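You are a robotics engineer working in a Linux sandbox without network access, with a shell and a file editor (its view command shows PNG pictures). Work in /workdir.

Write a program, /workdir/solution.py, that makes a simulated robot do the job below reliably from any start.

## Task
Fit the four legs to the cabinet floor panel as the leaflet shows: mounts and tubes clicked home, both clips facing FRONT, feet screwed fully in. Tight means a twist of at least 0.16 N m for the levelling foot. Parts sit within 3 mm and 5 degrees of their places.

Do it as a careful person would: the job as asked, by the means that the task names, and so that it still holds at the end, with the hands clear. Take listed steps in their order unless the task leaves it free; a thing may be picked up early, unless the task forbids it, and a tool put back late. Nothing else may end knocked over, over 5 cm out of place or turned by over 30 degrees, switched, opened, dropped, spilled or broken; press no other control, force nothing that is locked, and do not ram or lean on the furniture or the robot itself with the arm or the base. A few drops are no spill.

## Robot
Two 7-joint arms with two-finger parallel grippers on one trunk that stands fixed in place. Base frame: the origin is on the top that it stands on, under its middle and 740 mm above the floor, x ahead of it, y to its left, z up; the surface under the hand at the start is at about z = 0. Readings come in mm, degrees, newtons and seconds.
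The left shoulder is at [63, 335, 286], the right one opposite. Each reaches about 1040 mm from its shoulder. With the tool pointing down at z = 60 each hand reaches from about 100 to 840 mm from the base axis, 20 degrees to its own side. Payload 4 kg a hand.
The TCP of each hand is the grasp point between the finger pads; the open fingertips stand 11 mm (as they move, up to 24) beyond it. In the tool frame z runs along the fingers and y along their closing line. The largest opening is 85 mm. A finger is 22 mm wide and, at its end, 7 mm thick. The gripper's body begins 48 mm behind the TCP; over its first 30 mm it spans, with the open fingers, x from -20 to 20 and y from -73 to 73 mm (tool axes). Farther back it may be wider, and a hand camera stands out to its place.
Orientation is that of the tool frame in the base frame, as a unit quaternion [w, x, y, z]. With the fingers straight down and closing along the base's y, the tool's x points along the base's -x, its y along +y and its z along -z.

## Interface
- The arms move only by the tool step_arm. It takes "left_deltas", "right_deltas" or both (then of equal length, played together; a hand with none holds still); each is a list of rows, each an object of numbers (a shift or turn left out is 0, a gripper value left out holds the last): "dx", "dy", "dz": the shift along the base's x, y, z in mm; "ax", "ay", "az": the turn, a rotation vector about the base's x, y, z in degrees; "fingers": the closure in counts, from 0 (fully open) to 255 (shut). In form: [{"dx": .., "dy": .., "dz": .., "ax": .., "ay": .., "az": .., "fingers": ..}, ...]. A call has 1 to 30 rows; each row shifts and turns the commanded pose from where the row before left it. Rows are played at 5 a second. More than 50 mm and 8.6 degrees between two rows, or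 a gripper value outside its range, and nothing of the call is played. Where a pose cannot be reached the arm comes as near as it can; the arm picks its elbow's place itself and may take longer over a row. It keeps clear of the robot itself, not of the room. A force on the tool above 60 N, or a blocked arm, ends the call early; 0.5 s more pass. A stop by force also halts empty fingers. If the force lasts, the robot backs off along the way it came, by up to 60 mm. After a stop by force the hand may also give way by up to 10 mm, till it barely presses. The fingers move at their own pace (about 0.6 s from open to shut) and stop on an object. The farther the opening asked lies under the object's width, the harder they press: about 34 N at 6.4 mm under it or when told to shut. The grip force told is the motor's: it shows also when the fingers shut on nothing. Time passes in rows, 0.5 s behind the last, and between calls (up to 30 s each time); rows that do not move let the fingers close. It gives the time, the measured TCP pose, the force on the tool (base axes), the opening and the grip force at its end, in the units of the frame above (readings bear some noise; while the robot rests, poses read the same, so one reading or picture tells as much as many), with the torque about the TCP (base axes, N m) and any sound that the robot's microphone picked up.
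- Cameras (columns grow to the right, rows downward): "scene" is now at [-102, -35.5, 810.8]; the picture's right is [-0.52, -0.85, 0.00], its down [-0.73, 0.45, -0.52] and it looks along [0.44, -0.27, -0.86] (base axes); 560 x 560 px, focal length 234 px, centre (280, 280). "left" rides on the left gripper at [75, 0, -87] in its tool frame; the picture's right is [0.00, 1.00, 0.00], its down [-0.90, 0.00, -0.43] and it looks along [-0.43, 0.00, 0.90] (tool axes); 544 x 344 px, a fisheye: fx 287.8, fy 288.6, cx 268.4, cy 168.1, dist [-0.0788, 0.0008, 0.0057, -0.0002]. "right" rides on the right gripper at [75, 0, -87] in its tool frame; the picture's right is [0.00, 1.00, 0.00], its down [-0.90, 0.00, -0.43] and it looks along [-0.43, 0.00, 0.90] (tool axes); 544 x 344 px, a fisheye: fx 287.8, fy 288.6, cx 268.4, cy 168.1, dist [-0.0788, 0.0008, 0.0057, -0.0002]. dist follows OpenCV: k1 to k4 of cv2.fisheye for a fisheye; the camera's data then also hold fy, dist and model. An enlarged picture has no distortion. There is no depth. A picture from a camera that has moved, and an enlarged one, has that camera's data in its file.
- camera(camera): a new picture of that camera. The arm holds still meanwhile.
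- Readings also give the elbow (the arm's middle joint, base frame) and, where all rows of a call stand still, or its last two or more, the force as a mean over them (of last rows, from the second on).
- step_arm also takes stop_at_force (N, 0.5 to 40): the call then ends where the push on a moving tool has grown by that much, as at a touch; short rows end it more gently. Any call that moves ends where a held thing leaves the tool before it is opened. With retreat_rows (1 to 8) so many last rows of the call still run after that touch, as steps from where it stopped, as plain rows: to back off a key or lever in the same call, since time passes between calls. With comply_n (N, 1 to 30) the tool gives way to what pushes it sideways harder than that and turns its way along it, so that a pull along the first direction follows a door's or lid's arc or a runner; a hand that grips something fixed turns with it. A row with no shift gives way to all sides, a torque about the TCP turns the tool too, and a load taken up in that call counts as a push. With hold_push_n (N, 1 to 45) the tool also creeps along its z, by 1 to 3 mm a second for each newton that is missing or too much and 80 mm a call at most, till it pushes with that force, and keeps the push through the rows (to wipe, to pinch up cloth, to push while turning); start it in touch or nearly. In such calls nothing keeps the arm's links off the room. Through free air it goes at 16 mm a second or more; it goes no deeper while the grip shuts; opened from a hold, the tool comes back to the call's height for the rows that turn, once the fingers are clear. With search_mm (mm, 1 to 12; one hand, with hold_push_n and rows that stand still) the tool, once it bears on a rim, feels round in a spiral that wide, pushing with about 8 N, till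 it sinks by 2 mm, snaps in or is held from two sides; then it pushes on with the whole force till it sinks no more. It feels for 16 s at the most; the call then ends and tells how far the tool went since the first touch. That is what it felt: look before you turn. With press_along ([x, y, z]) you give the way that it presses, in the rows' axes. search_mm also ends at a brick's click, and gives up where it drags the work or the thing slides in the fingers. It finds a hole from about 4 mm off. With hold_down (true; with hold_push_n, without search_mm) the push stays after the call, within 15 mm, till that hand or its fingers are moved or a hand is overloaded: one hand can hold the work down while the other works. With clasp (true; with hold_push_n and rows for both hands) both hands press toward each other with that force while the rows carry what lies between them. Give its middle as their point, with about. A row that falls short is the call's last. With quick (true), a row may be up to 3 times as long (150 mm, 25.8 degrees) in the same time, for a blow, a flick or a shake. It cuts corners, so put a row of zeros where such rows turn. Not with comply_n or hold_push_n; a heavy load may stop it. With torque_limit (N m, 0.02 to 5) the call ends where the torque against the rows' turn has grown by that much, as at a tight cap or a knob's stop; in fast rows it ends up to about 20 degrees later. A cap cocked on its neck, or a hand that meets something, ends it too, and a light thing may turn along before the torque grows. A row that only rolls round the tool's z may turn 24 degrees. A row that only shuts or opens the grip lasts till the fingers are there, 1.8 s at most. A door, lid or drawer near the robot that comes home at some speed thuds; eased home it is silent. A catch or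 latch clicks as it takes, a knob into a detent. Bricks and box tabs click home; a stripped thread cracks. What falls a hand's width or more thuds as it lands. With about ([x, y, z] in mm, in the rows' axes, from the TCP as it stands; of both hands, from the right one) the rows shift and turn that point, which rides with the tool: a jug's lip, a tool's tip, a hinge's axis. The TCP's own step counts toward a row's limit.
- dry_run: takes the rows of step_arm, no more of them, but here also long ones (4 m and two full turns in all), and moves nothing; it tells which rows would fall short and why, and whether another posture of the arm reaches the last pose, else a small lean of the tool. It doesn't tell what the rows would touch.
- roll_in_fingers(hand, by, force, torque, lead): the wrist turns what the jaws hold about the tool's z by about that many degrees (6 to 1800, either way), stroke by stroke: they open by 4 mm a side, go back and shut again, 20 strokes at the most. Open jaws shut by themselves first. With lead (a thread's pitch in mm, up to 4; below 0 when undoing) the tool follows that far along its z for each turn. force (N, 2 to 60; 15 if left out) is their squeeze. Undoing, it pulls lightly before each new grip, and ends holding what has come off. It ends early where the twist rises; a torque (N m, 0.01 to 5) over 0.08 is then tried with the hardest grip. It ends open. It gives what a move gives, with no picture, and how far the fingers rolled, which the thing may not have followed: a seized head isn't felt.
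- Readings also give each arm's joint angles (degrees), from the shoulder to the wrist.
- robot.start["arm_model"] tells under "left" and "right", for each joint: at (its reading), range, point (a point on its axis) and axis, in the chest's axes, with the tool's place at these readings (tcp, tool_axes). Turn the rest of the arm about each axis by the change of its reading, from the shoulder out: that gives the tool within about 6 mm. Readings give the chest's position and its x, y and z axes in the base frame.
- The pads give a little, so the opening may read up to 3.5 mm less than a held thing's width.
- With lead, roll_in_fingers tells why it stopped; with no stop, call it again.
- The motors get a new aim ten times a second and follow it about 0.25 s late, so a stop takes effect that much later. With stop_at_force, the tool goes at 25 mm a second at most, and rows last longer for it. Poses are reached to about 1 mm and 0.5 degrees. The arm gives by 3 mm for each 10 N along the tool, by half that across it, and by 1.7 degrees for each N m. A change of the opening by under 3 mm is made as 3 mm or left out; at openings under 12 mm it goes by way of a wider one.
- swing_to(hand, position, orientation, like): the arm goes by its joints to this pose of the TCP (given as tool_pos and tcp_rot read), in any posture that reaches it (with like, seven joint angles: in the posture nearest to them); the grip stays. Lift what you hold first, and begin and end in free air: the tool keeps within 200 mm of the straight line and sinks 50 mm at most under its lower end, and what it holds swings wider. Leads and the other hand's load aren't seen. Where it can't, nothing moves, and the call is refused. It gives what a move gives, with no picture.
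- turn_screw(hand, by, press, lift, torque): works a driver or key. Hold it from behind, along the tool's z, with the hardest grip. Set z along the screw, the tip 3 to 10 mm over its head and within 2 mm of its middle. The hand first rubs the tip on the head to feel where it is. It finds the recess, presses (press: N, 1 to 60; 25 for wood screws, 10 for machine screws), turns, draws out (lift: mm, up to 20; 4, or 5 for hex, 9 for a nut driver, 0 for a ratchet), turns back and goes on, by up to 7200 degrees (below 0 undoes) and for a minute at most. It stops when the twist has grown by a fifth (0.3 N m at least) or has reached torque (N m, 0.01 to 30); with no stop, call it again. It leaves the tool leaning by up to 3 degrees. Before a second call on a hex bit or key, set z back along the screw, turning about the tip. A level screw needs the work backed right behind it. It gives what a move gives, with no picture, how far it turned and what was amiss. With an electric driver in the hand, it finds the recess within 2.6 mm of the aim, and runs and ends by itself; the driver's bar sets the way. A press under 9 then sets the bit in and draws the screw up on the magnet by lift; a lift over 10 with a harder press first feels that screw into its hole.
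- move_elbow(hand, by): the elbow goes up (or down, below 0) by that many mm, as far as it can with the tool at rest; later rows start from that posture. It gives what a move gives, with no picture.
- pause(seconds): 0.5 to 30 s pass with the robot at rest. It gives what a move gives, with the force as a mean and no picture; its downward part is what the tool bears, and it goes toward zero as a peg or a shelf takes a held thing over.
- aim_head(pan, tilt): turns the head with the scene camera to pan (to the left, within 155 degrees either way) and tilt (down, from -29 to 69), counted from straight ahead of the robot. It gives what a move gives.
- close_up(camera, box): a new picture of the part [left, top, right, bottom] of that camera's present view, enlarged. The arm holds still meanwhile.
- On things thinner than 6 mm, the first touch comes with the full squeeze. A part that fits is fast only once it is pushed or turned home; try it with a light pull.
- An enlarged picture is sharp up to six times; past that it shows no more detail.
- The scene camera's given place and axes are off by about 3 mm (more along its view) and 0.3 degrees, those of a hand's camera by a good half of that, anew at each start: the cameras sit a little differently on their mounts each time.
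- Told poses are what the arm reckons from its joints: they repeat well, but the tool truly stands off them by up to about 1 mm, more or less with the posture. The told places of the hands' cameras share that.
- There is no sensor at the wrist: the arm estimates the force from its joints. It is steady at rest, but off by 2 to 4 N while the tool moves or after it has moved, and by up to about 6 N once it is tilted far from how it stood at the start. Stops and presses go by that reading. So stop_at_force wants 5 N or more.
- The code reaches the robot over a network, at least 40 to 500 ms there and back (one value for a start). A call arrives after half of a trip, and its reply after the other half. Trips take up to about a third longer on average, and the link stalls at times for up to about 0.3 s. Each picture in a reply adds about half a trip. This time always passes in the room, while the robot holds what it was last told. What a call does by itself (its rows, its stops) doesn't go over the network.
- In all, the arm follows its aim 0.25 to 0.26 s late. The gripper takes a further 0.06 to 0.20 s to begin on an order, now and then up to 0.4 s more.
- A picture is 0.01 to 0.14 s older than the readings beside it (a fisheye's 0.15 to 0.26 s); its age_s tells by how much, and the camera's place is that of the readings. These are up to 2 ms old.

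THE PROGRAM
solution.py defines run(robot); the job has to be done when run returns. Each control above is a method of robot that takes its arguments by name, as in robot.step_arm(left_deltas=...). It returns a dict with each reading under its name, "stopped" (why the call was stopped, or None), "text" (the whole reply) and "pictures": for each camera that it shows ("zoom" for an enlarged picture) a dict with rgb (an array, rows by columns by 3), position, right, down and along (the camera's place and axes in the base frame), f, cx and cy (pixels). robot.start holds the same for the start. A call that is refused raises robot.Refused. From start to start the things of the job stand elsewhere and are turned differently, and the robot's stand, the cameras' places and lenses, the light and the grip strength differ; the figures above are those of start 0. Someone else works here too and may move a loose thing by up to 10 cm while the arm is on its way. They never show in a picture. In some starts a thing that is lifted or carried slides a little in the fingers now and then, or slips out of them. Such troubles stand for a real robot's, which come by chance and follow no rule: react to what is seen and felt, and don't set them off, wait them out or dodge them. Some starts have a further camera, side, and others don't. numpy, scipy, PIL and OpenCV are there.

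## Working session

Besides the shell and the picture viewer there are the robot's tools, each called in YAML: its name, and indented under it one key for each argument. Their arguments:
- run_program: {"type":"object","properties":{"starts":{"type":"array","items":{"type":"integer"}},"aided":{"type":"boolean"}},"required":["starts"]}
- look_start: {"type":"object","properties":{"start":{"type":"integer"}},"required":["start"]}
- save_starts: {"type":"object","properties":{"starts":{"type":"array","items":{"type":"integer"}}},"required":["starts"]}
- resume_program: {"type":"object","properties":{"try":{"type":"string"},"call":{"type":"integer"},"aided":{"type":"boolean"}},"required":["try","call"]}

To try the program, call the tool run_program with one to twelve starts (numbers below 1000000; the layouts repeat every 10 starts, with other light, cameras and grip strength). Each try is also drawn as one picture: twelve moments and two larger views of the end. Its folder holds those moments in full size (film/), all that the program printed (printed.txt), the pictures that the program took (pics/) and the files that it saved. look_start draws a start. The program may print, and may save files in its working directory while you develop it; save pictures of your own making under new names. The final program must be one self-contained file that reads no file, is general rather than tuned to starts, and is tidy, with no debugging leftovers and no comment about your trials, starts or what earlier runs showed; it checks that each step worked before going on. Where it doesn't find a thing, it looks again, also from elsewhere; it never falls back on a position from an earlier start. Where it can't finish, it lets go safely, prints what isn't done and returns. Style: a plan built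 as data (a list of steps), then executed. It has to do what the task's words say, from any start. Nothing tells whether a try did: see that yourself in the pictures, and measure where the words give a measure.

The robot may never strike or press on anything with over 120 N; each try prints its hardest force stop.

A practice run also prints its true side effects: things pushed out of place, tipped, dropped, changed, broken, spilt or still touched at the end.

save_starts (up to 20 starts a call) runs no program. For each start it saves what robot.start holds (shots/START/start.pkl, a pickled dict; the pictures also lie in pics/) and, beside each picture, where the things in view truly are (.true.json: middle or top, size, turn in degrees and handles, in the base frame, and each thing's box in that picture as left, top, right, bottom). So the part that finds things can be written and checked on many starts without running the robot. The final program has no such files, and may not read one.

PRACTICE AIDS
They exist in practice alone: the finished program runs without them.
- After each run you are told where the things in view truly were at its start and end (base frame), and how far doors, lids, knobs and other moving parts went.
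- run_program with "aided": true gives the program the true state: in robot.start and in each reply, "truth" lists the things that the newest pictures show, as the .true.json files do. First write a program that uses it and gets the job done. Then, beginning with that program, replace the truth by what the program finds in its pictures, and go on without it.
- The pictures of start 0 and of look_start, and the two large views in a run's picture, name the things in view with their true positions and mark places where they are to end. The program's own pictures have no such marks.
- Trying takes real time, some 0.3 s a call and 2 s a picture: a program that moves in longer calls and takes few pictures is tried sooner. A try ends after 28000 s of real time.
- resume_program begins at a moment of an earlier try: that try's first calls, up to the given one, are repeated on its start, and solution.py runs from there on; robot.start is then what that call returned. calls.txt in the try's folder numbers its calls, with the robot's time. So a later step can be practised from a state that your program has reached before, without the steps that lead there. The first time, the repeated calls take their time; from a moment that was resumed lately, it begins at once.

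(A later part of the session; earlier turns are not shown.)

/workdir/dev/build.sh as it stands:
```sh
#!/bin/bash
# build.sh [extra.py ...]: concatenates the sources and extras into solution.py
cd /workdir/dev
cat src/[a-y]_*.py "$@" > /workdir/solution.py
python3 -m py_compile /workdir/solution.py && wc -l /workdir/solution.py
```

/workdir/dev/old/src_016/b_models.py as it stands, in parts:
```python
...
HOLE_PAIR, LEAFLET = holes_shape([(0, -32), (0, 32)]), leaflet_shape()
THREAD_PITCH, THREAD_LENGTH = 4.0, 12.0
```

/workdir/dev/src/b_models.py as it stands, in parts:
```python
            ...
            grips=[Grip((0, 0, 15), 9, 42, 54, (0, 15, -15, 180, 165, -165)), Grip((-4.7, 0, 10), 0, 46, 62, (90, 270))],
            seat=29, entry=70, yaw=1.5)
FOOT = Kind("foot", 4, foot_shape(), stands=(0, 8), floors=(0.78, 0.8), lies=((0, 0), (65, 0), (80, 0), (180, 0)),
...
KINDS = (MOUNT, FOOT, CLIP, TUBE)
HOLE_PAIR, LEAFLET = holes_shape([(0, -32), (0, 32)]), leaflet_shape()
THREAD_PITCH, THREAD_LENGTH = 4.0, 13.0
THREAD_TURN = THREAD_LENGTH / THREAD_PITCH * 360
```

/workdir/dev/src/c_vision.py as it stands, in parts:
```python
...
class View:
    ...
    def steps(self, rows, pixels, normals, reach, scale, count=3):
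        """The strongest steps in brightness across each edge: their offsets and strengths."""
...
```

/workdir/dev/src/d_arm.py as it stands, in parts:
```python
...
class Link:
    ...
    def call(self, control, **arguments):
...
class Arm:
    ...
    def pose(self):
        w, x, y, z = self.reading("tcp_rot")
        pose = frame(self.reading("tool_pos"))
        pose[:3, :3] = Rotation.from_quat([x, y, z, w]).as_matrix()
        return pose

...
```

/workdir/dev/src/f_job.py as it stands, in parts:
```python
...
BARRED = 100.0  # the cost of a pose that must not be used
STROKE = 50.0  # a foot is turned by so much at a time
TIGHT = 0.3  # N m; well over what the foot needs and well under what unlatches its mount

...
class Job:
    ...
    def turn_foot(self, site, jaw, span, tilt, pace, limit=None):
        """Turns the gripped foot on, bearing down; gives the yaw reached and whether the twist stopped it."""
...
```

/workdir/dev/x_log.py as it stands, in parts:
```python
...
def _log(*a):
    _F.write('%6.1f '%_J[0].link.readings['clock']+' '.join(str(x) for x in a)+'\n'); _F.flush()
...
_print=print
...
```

```bash
cd /workdir/dev; sed -n 290,545p src/f_job.py; cat x_log.py; cat x_e5.py; cat sq.sh ov.sh lib.py t21.py
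```

```text
            raise Trouble(f"the fingers missed the {kind.name}")
        arm.move(raised(arm.pose, 40), mm=8)
        self.check_hold()

    def find_again(self, kind, place, tries=0):
        if self.inspect(kind, place):
            self.world.loose[-1].tries = tries
        else:
            self.look_round(kind, place)

    def lay_down(self, pose):
        """Sets the held part down at a pose and sees how it has come to lie."""
        arm, kind = self.arm, self.held.kind
        goal = pose @ inverse(arm.load[1])
        self.travel(raised(goal, 40))
        arm.move(raised(goal, 8), mm=8, stop_at_force=8)
        arm.move(raised(goal, -4), mm=1.5, stop_at_force=6)
        self.let_go(ABOVE)
        self.find_again(kind, Part(kind, pose).middle)

    def set_aside(self, site):
        """Lays the held part on the panel, so that it can be gripped anew."""
        places, prospects = self.resting_places(self.held.kind, site)
        costs = cost(self.arm, places @ inverse(self.arm.load[1]), self.hold.opening, self.world.obstacles(), -2)
        self.lay_down(places[np.argmin(prospects + costs)])

    def let_go(self, height):
        """Opens the fingers and rises."""
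        arm = self.arm
        self.held, arm.load = None, None
        arm.grip(self.hold.opening)
        arm.move(raised(arm.pose, height), mm=20)

    def check_hold(self):
        """Notices a part that has left the fingers, and looks for it."""
        arm = self.arm
        if self.held:
            if arm.width < self.hold.width - 8 or arm.reading("finger_force") < 5:
                kind, self.held, arm.load = self.held.kind, None, None
                arm.move(raised(arm.pose, 30), mm=15)
                self.look_round(kind, arm.pose[:3, 3])
                raise Trouble(f"the {kind.name} slipped out of the fingers")

    def sight_load(self, first=False):
        """Measures how the part sits in the fingers."""
        arm, kind = self.arm, self.held.kind
        guess = arm.pose @ arm.load[1]
        points = apply(guess, kind.shape.table[::4, :3])
        view = arm.look(np.vstack([points + 6 * UP, points - 12 * UP]), load=False)
        axes = arm.pose.copy()
        axes[:3, 3] = apply(guess, kind.grip.centre)
        turns = np.arange(-45, 45, 7.5) if first and kind is TUBE else (0,)
        spread = [2, 0.7, 2, 0.5, 3, 0.01 if kind is FOOT else 5]
        pose, score, _ = refit([view], kind.shape, [guess @ frame(yaw=turn) for turn in turns], spread, axes)
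        if score < 0.4:
            raise Trouble(f"the {kind.name} in the fingers could not be made out")
        arm.load = (kind.shape, inverse(arm.pose) @ pose)

    # ------------------------------------------------------------ fitting

    def placement(self, site):
        """The turn of the held part on its site that suits the arm best, or None."""
        arm, kind = self.arm, self.held.kind
        poses, costs = self.place_costs(arm, kind, site, inverse(arm.load[1])[None])
        costs = costs[:, 0] + abs(arm.polar(poses[:, 0])[:, 3] - arm.polar(arm.pose)[3]) / 120
        return kind.turns[np.argmin(costs)] if costs.min() < BARRED else None

    def goal(self, site, turn):
        return site.home(self.held.kind) @ frame(yaw=turn) @ inverse(self.arm.load[1])

    def viewpoint(self, site, goal):
        """A pose near the site from which the camera sees its mouth past the held part."""
        arm, kind = self.arm, self.held.kind
        shape, pose = site.target()
        ahead = frame(yaw=yaw_of(goal @ FINGERS_DOWN))
        options = []
        for shift in [(x, y, z) for x in (0, -35, -55, -75, -95) for y in (0, -45, 45) for z in (25, 55)]:
            candidate = shifted(goal, apply(ahead, shift) + kind.entry * UP)
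            view = View(arm.lens, candidate @ arm.mounting, arm.blockers(candidate))
            rows = view.edges(shape, pose)[0]
            seen = rows[rows[:, 2] > shape.table[:, 2].max() - 1, 11].sum()
            hindrance = cost(arm, candidate, kind.grip.width, self.world.obstacles(), 12)
            options.append((seen, hindrance + np.linalg.norm(shift) / 60, candidate))
        most = max(option[0] for option in options) + 1e-9
        return min(options, key=lambda option: option[1] - 15 * option[0] / most)[2]

    def sight_site(self, site):
        """Measures where the mouth of a site is."""
        shape, pose = site.target()
        spread = [2, 2, 0.7, 0.01, 0.01, 0.01 if TUBE in site.kinds else 2]
        found = self.sight(shape, pose, spread, 10, 0.4)
        if found is None:
            raise Trouble("the place for the part could not be made out")
        moved = found @ inverse(pose) @ site.pose
        site.pose = frame(np.r_[moved[:2, 3], PANEL_TOP], yaw_of(moved))

    def sink(self, height):
        """Lowers the held part to a height of the TCP, feeling round if it catches; tells if it got there."""
        arm, entered = self.arm, height + self.held.kind.entry - 4
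        arm.move(raised(arm.pose, -12), mm=1.2, stop_at_force=8)
        self.check_hold()
        if arm.pose[2, 3] > entered:
            arm.push(12, search_mm=2.5)
        if height + 4.5 < arm.pose[2, 3] < entered:
            arm.move(raised(arm.pose, height - 3 - arm.pose[2, 3]), mm=2.5, stop_at_force=15)
        self.check_hold()
        return arm.pose[2, 3] < height + 4.5

    def insert(self, site):
        """Brings the held part into its place and clicks it home."""
        arm, kind = self.arm, self.held.kind
        turn = self.placement(site)
        if turn is None or self.hold is not kind.grip or self.held.tries > 4:
            self.set_aside(site)
            raise Trouble(f"the {kind.name} has to be gripped anew")
        self.held.tries += 1
        self.travel(self.viewpoint(site, self.goal(site, turn)))
        self.sight_load()
        self.sight_site(site)
        goal = self.goal(site, turn)
        hover = raised(goal, kind.entry + 4)
        arm.follow(np.array([arm.pose, raised(hover, 14), hover]), mm=12)
        arm.settle(hover)
        self.check_hold()
        seated = self.sink(goal[2, 3])
        if seated and kind.push:
            arm.press(kind.push, self.world.latches + 1)
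            seated = self.link.latches > self.world.latches
        if not seated:
            arm.move(raised(arm.pose, hover[2, 3] + 16 - arm.pose[2, 3]), mm=6)
            self.check_hold()
            raise Trouble(f"the {kind.name} did not go home")
        self.let_go(kind.entry + ABOVE - 10 if kind is CLIP else ABOVE)
        site.kinds.append(kind)

    def relatch(self, site):
        """Clicks a leg home again if it has been heard to unlatch."""
        if self.link.latches >= self.world.latches:
            return
        kind, grip = (TUBE, SIDE_GRIP) if TUBE in site.kinds else (MOUNT, MOUNT.grip)
        jaws, tilts, grasps = grip.choices(np.arange(-70, 71, 5))
        ways = (site.home(kind) @ grasps)[:, None] @ frame(np.outer([-110, -70, -35, 0], UP))
        obstacles = self.world.obstacles(None if kind is TUBE else site)
        arm, index = self.cheapest("the unlatched leg cannot be reached", lambda arm: (
            cost(arm, ways, grip.opening, obstacles, 2).max(1) + abs(tilts) / 10))
        self.travel(ways[index, 0], grip.opening)
        if not arm.move(ways[index, -1], mm=6, stop_at_force=8):
            arm.settle(ways[index, -1])
            arm.grip(0)
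            if abs(arm.width - grip.width) < 3:
                arm.press(kind.push, self.world.latches)
                self.link.latches = self.world.latches  # what gives no click under the whole force is home
            arm.grip(grip.opening)
        arm.move(ways[index, 0], mm=12)
        if self.link.latches < self.world.latches:
            raise Trouble("the leg is not latched")

    def fit_part(self, kind, name):
        site = self.world.sites[name]
        if kind not in site.kinds:
            if self.held is None:
                self.pick(kind, site)
            self.use(self.arm)
            self.insert(site)
        self.relatch(site)

    # ------------------------------------------------------------ screwing

    def stroke_path(self, site, first, last, tilt):
        """The tool's poses on a site's foot from one yaw to another."""
        return site.home(FOOT) @ FOOT.grip.grasp(np.linspace(first, last, 2 + int(abs(last - first) / 4)), tilt)

    def turn_foot(self, site, jaw, span, tilt, pace, limit=None):
        """Turns the gripped foot on, bearing down; gives the yaw reached and whether the twist stopped it."""
        arm, options = self.arm, {"torque_limit": limit} if limit else {}
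        stop = arm.follow(self.stroke_path(site, jaw, jaw - span, tilt), mm=10, degrees=pace,
                          hold_push_n=8, press_along=DOWN, **options)
        turned = float(wrap(jaw + yaw_of(site.pose) - yaw_of(arm.pose)))
        site.turned += turned
        return jaw - turned, bool(stop) and "torque" in stop

    def stroke(self, site, first, tilt, careful):
        """One stroke, there and back; tells whether it met the thread's end and whether the foot is tight."""
        arm, twist = self.arm, 0.0
        arm.settle(self.stroke_path(site, first, first, tilt)[0])
        slack = arm.twist() if careful else 0.0
        arm.grip(0 if careful else FOOT.grip.width - 4)
        jaw, met = self.turn_foot(site, first, STROKE, tilt, *((1.5, 0.3) if careful else (8, 0.4)))
        for _ in range(8 if met and careful else 0):
            twist = arm.twist()
            if twist - slack > TIGHT + 0.05:
                break
            jaw = self.turn_foot(site, jaw, 0.7, tilt, 1.5)[0]
        arm.grip(FOOT.grip.width + 9)
        if met and careful and twist - arm.twist() > TIGHT:
            return True, True
        arm.follow(np.concatenate([[arm.pose], self.stroke_path(site, jaw, first, tilt)[1:]]))
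        return met, False

    def screw(self, name):
        """Turns a foot in till it is tight. Short strokes with the jaws along the mount's plate keep that latched."""
        site = self.world.sites[name]
        self.relatch(site)
        if site.tight:
            return
        jaws, tilts, _ = FOOT.grip.choices(TILTS)
        poses = site.pose @ frame((FOOT.seat - THREAD_LENGTH) * UP) @ FOOT.grip.grasp(
            jaws[:, None] + STROKE * np.array([-0.6, 0, 0.6]), tilts[:, None])
        arm, index = self.cheapest("the foot cannot be reached", lambda arm: (
            cost(arm, poses, FOOT.grip.opening, self.world.obstacles(site), 8).max(1)
            + abs(tilts) / 3 + 6 * abs(np.sin(np.radians(jaws)))))
        first, tilt, self.hold = jaws[index] + STROKE / 2, tilts[index], FOOT.grip
        self.travel(raised(site.home(FOOT) @ FOOT.grip.grasp(jaws[index], tilt), 40), FOOT.grip.opening)
        pose = self.sight(FOOT.shape, site.home(FOOT), [2, 2, 5, 1, 1, 0.01], 6, 0.45, FOOT.top)
        if pose is None:
            raise Trouble("the foot could not be made out")
        site.pose = shifted(site.pose, (apply(pose, FOOT.top * UP) - site.pose[:3, 3]) * [1, 1, 0])
        if site.turned:
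            site.turned = (PANEL_TOP + FOOT.seat - pose[2, 3]) / THREAD_PITCH * 360
        arm.move(site.home(FOOT) @ FOOT.grip.grasp(first, tilt), mm=10)
        met = False
        while not site.tight and site.turned < THREAD_TURN + 540 and self.link.latches >= self.world.latches:
            met, site.tight = self.stroke(site, first, tilt, met or site.turned > THREAD_TURN - 140)
            site.tight &= site.turned > THREAD_TURN - 270
        self.let_go(40)
        self.relatch(site)
        if not site.tight:
            raise Trouble("the foot is not tight yet")


PLAN = ([("find the panel and the parts", Job.survey, ())]
        + [(f"calibrate the {name} hand's camera", Job.calibrate, (name,)) for name in ("left", "right")]
        + [(f"click the {name} {kind.name} home", Job.fit_part, (kind, name)) for kind in (MOUNT, TUBE) for name in SITES]
        + [(f"slide the {name} clip on", Job.fit_part, (CLIP, name)) for name in SITES if name.startswith("front")]
        + [step for name in SITES for step in ((f"set the {name} foot in", Job.fit_part, (FOOT, name)),
                                               (f"screw the {name} foot tight", Job.screw, (name,)))]
        + [("take the hands away", Job.clear_away, ())])


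def run(robot):
    job = Job(robot)
    for number, (title, action, arguments) in enumerate(PLAN):
        for _ in range(10):
            try:
                action(job, *arguments)
                break
            except Trouble as trouble:
                print(f"{title}: {trouble}")
        else:
            print("Not done: " + "; ".join(step[0] for step in PLAN[number:]))
            return
    print("All four legs are fitted.")


import time as _t, traceback as _tb, pickle as _pk
np.set_printoptions(suppress=True,precision=1,linewidth=220)
_F=open('log.txt','a'); _J=[None]
def _show(T): return np.r_[T[:3,3],angles(T)]
def _log(*a):
    _F.write('%6.1f '%_J[0].link.readings['clock']+' '.join(str(x) for x in a)+'\n'); _F.flush()
def _truth(p,r=70):
    return ' '.join('%s(%d,%d,%d)%d/%d'%(t['name'][-4:],*t['centre'],t['yaw'],t['tilt']) for t in _J[0].link.readings.get('truth',[]) if 'centre' in t and np.hypot(t['centre'][0]-p[0],t['centre'][1]-p[1])<r and t['name'][-4:] in('ount','tube','clip','foot'))
_init=Job.__init__
def _i(self,robot): _init(self,robot); _J[0]=self; self.link.n=0; self.link.sounds=[]
Job.__init__=_i
_call=Link.call
def _c(self,control,**kw):
    r=_call(self,control,**kw); self.n+=1
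    a=_J[0].arm; o={k[:9]:(round(v,2) if isinstance(v,float) else v) for k,v in kw.items() if not k.endswith('deltas') and k not in('press_along','position','orientation','like')}
    heard=[l for l in r['text'].splitlines() if l.startswith('heard')]
    self.sounds+=[h[7:] for h in heard]
    if control not in('close_up','camera'):
        rows=kw.get(a.name+'_deltas',[])
        _log('  #%d'%self.n,control[:4],a.name[0],len(rows),o or '',_show(a.pose@FINGERS_DOWN),'F',np.array(a.reading('ft_force')),'T',[round(x,2) for x in a.reading('torque')],'w',a.reading('width'),int(a.reading('finger_force')),'J',*[int(x) for x in a.reading('joint angles')],(r['stopped'] or '')[:70],'OOR' if 'out of reach' in r['text'] else '',*heard,_truth(a.pose[:3,3],45))
    return r
Link.call=_c
_LF=[]
_fit=refit
def refit(views,shape,*a,**k):
    r=_fit(views,shape,*a,**k); _LF.append((views[0],shape,r)); return r
def _pack(v): return dict(pose=v.pose,picture={a:b for a,b in v.picture.items() if a!='rgb'},jpg=cv2.imencode('.png',v.picture['rgb'])[1],blockers=[(([k.name for k in KINDS if k.shape is s]+['finger'])[0],p) for s,p in v.blockers if s is not LEAFLET])
_locate=locate
def locate(views,kind,place):
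    t=_t.time(); r=_locate(views,kind,place); j=_J[0]
    _pk.dump(dict(views=[_pack(v) for v in views],kind=kind.name,place=place,fit=r,truth=j.link.readings.get('truth')),open('l%03d.pkl'%j.link.n,'wb'))
    _log('locate',kind.name,place,'->',Part(kind,r[0]).middle,'lean %.0f score %.2f %.0fs'%(lean_of(r[0]),r[1],_t.time()-t),_truth(place)); return r
_finds=World.finds
def _f(self,view,kind,rests,cells=CELLS):
    if len(rests)<3: return _finds(self,view,kind,rests,cells)
    t=_t.time(); r=list(_finds(self,view,kind,rests,cells)); j=_J[0]
    _pk.dump(dict(views=[_pack(view)],kind=kind.name,cells=cells,known=[(p.kind.name,p.pose) for p in self.parts()],truth=j.link.readings.get('truth')),open('f%03d.pkl'%j.link.n,'wb'))
    _log('finds',kind.name,'%.0fs'%(_t.time()-t),*['%s/%.0f'%(Part(kind,p).middle.round(),lean_of(p)) for p in r[:5]]); return r
World.finds=_f
def _keep(tag):
    if not _LF: return ''
    v,s,(p,sc,n)=max(_LF,key=lambda x:x[2][1]); k=_J[0].link.n
    im=(255*(v.picture['rgb']/255.)**0.7).astype(np.uint8)[:,:,::-1].copy()
    rows,px,_=v.edges(s,p)
    for r,q in zip(rows,px): cv2.circle(im,(int(q[0]*16),int(q[1]*16)),18,[(0,255,0),(0,0,255),(255,128,0)][int(r[9])],-1,cv2.LINE_AA,4)
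    cv2.imwrite('o%03d_%s.jpg'%(k,tag),im)
    _pk.dump(dict(pose=v.pose,picture={a:b for a,b in v.picture.items() if a!='rgb'},jpg=cv2.imencode('.png',v.picture['rgb'])[1],tool=_J[0].arm.pose,width=_J[0].arm.width,fit=p,truth=_J[0].link.readings.get('truth'),score=sc,kind=[k.name+w for k in KINDS for w,x in(('',k.shape),('_standing',k.standing)) if x is s][:1],load=_J[0].arm.load and _J[0].arm.load[1]),open('v%03d_%s.pkl'%(k,tag),'wb'))
    return 'score %.2f n %d'%(sc,n)
def _wrap(cls,name,after=None,keep=False):
    f=getattr(cls,name)
    def g(self,*a,**k):
        _LF.clear(); job=_J[0]
        if not after: _log(name.upper(),*[getattr(x,'name',x if isinstance(x,str) else '') for x in a])
        try: r=f(self,*a,**k)
        except Trouble as e:
            _log(name,'TROUBLE',e,_keep(name) if keep else ''); raise
        if after: _log(name,after(job,r,*a),_keep(name) if keep else '')
        return r
    setattr(cls,name,g); return f,g
_wrap(Job,'sight',lambda j,r,s,g,*a:'None' if r is None else '%s d %s'%(_show(r),difference(g,r)),True)
_wrap(Job,'sight_load',lambda j,r,*a:'%s contact %s'%(j.held.kind.name,np.r_[apply(FINGERS_DOWN@j.arm.load[1],j.held.kind.grip.centre),angles(inverse(FINGERS_DOWN@j.arm.load[1]))]),True)
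_wrap(Job,'calibrate',lambda j,r,*a:j.arm.mounting[:3,3])
_wrap(Job,'choose',lambda j,r,*a:'%s %s grasp %s cost %.1f'%(r[1][1].name,_show(r[0].pose),angles(r[1][2]@FINGERS_DOWN),r[1][0]))
_wrap(Job,'stroke',lambda j,r,s,*a:'%s turned %.0f %s'%(r,s.turned,a))
_wrap(World,'take_in',lambda j,r,*a:' '.join('%s%d'%(k.name[0],k.count-j.world.missing(k)) for k in KINDS))
for _n in('look_round','turn_over','set_aside','lay_down'): _wrap(Job,_n)
def _step(title,f):
    def g(job,*a):
        _log('=====',title,'call',job.link.n); f(job,*a)
        if f is Job.survey: _log(' '.join('%s(%d,%d,%d)'%(p.kind.name[0],*p.pose[:3,3]) for p in job.world.loose))
    return g
PLAN=[(t,_step(t,f),a) for t,f,a in PLAN]
_run=run
_said=[]
_print=print
def print(*a):
    t=' '.join(map(str,a))
    if t.startswith('Not done'): t=t[:50]
    if t not in _said: _said.append(t); _print(t)
def run(robot):
    t0=_t.time()
    try: _run(robot)
    except Exception: print(_tb.format_exc()[-700:])
    j=_J[0]; print('sim %.0f real %.0f calls %d'%(j.link.readings['clock'],_t.time()-t0,j.link.n),''.join(s[0] for s in j.link.sounds))
def setup(robot,panel,kinds,leaflet):
    job=_resume(robot); job.world.set_panel(frame(panel)); job.world.leaflet=frame(leaflet)
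    for n,k in zip(SITES,kinds): job.world.sites[n].kinds=[dict(m=MOUNT,t=TUBE,c=CLIP,f=FOOT)[x] for x in k]
    for a in job.arms: a.calibrated=True
    job.world.missing=lambda k:0
    job.link.latches=job.world.latches
    return job
def mend(job,site):
    for _ in range(3):
        try: job.relatch(site); return True
        except Trouble as e: _print(e)
    return False
#!/bin/bash
sed "s/ \+/ /g; s/\[ /[/g; s/'//g; s/ step//; s/, press_along: \[0, 0, -1\]//; s/stopped in row \([0-9]*\)[^:]*: the force on the tool changed.*pose now l[a-z]*/STOP\1/; s/stopped in row \([0-9]*\)[^:]*: the torque grew[^(]*  */TSTOP\1 /; s/stop_at_force/saf/; s/sight_load/L/; s/ contact//; s/score/s/; s/^.*016_start//; s/log.txt.//" | cut -c1-${1:-170}
#!/bin/bash
# ov.sh cols size files...
python3 - "$@" <<'P'
import sys,cv2,numpy as np
cols,size=int(sys.argv[1]),int(sys.argv[2]); ims=[]
for f in sys.argv[3:]:
    i=cv2.imread(f); k=size/max(i.shape[:2]); i=cv2.resize(i,None,fx=k,fy=k,interpolation=cv2.INTER_AREA)
    cv2.putText(i,'/'.join(f.split('/')[-2:])[-34:],(3,13),0,0.42,(0,255,255),1,cv2.LINE_AA); ims.append(i)
h=max(i.shape[0] for i in ims)
W=np.zeros((h*((len(ims)+cols-1)//cols),size*cols,3),np.uint8)
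for k,i in enumerate(ims): W[h*(k//cols):h*(k//cols)+i.shape[0],size*(k%cols):size*(k%cols)+i.shape[1]]=i
cv2.imwrite('/workdir/pics/m1.png',W)
P
import glob,sys,json,time,os
import numpy as np, cv2
np.set_printoptions(suppress=True,precision=2,linewidth=200)
for f in sorted(glob.glob('/workdir/dev/src/[a-y]_*.py')):
    exec(compile(open(f).read(),f,'exec'))
def load(path):
    path=path.replace('.png','').replace('.json','')
    p=json.load(open(path+'.json'))
    for k in ('position','right','down','along'): p[k]=np.array(p[k])
    p['rgb']=cv2.imread(path+'.png')[:,:,::-1].copy()
    return p
def overlay(view,items,size=540,crop=True,gamma=0.7,text=''):
    im=(255*(view.picture['rgb']/255.)**gamma).astype(np.uint8)
    E=[view.edges(s,p) for s,p in items]
    allp=np.vstack([e[1] for e in E]+[np.zeros((0,2))])
    if crop and len(allp)>3:
        c=(allp.max(0)+allp.min(0))/2; h=(allp.max(0)-allp.min(0)).max()*0.6
    else: c=view.size/2; h=view.size.max()/2
    k=size/(2*h); M=np.array([[k,0,size/2-k*c[0]],[0,k,size/2-k*c[1]]])
    out=cv2.warpAffine(im,M,(size,size),flags=cv2.INTER_CUBIC)
    for (rows,px,n) in E:
        for r,p in zip(rows,px):
            q=M@np.r_[p,1]
            cv2.circle(out,(int(q[0]*16),int(q[1]*16)),18,[(0,255,0),(255,0,0),(0,128,255)][int(r[9])],-1,cv2.LINE_AA,4)
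    cv2.putText(out,text,(3,14),0,0.45,(255,255,0),1,cv2.LINE_AA)
    return out
def sheet(name,ims,cols=4):
    h=max(i.shape[0] for i in ims); w=max(i.shape[1] for i in ims)
    W=np.zeros((h*((len(ims)+cols-1)//cols),w*cols,3),np.uint8)
    for k,i in enumerate(ims): W[h*(k//cols):h*(k//cols)+i.shape[0],w*(k%cols):w*(k%cols)+i.shape[1]]=i
    cv2.imwrite('/workdir/pics/'+name+'.png',W[:,:,::-1])
def show(T): return np.r_[T[:3,3],angles(T)]
import pickle
def loadv(f,load=False):
    d=pickle.load(open(f,'rb')); p=dict(d['picture']); p['rgb']=cv2.imdecode(d['jpg'],1)
    v=View(p,None,[(finger_shape(d['width']),d['tool'])]); v.pose=d['pose']; return v,d
from lib import *
class R:
    class Refused(Exception): pass
    start=pickle.load(open('/workdir/shots/5/start.pkl','rb'))
j=Job(R); a=j.arms[0]
for tw in (0,90,130,145,-145):
  for r in (250,400,600):
    print(tw,r,[round(float(a.strain(a.from_polar([0,r,60,tw,t,0]))),2) for t in (0,-20,-45,-65,20,45)])
j.world.set_panel(frame((325,-130,19)))
for a in j.arms: a.calibrated=True
site=j.world.sites['front left']
for k in KINDS:
    t=time.time(); p,v=j.resting_places(k,site); print(k.name,len(p),time.time()-t,{int(round(l)):round(float(v[np.round(lean_of(p))==round(l)].min()),1) for l in lean_of(p)})
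print(cost(a,a.pose,50,j.world.obstacles()))
```

```bash
cd /workdir/dev; python3 - <<'P'
import re
p='src/b_models.py'; s=open(p).read()
s=s.replace("THREAD_PITCH, THREAD_LENGTH = 4.0, 13.0","THREAD_PITCH, THREAD_LENGTH = 4.0, 12.0").replace("entry=70, yaw=1.5)","entry=70, yaw=0.7)")
open(p,'w').write(s)
p='src/f_job.py'; s=open(p).read()
s=s.replace("""STROKE = 50.0  # a foot is turned by so much at a time
TIGHT = 0.3  # N m;""","""STROKE = 50.0  # a foot is turned by so much at a time
TIGHT = 0.35  # N m;""")
s=s.replace("""        jaw, met = self.turn_foot(site, first, STROKE, tilt, *((1.5, 0.3) if careful else (8, 0.4)))
        for _ in range(8 if met and careful else 0):
            twist = arm.twist()
            if twist - slack > TIGHT + 0.05:
                break
            jaw = self.turn_foot(site, jaw, 0.7, tilt, 1.5)[0]
""","""        span, pace, limit = (23, 0.8, TIGHT) if careful else (STROKE, 8, TIGHT + 0.05)
        jaw, met = self.turn_foot(site, first, span, tilt, pace, limit)
        for _ in range(12 if met and careful else 0):
            twist = arm.twist()
            if twist - slack > TIGHT + 0.1:
                break
            jaw = self.turn_foot(site, jaw, 0.5, tilt, pace)[0]
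""")
s=s.replace("met or site.turned > THREAD_TURN - 140)","met or site.turned > THREAD_TURN - 110)")
open(p,'w').write(s)
P
cat > x_drop.py <<'P'

import random as _rnd
_SEED=1
_D=dict(plan=None,count={},armed=None)
_play=Arm.play
_take=Job.take
def _t2(self,part,arm,grip,grasp):
    if _D['plan'] is None:
        r=_D['rnd']=_rnd.Random(int(abs(self.link.robot.start['pictures']['scene']['rgb'][:50].astype(int).sum()))+_SEED)
        _D['plan']={k.name:r.randrange(k.count) for k in KINDS}
    n=part.kind.name; _D['armed']=None
    seated=sum(part.kind in s.kinds for s in self.world.sites.values())
    if _D['plan'].get(n)==seated:
        del _D['plan'][n]; _D['armed']='lift' if _D['rnd'].random()<0.3 else 'way'
    return _take(self,part,arm,grip,grasp)
Job.take=_t2
def _p2(self,steps,fingers=None,**o):
    j=_J[0]; steps=np.array(steps)
    if j.held and _D['armed'] and fingers is None and not o and len(steps)>3 and (_D['armed']=='lift' or np.linalg.norm(steps[:,:2].sum(0))>30):
        k=_D['rnd'].randrange(3,len(steps)+1); w=self.width
        rows=[dict(zip(("dx","dy","dz","ax","ay","az"),map(float,s))) for s in steps[:k]]
        rows[max(k-3,0) if _D['armed']=='way' else k-1]['fingers']=int((85-w-7)*2.97)
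        for f in range(0,len(rows),30): self.link.call('step_arm',**{self.name+'_deltas':rows[f:f+30]})
        _log('INJECT',j.held.kind.name,_D['armed'],self.pose[:3,3]); _print('>',j.held.kind.name,_D['armed'],self.pose[:3,3].round()); _D['armed']=None
        _play(self,[np.zeros(6)]*2); _play(self,[np.zeros(6)],fingers=0)
        return 'slipped'
    return _play(self,steps,fingers,**o)
Arm.play=_p2
PLAN=[s for s in PLAN if not s[0].startswith('screw')]
P
./build.sh x_log.py x_drop.py; ls /workdir/runs | tail -3; du -sh /workdir/runs; df -h /workdir | tail -1
```

```text
1746 /workdir/solution.py
039_start27
039_start29
040_start27
2.8G	/workdir/runs
/dev/vda        252G  4.2G   77G   6% /
```

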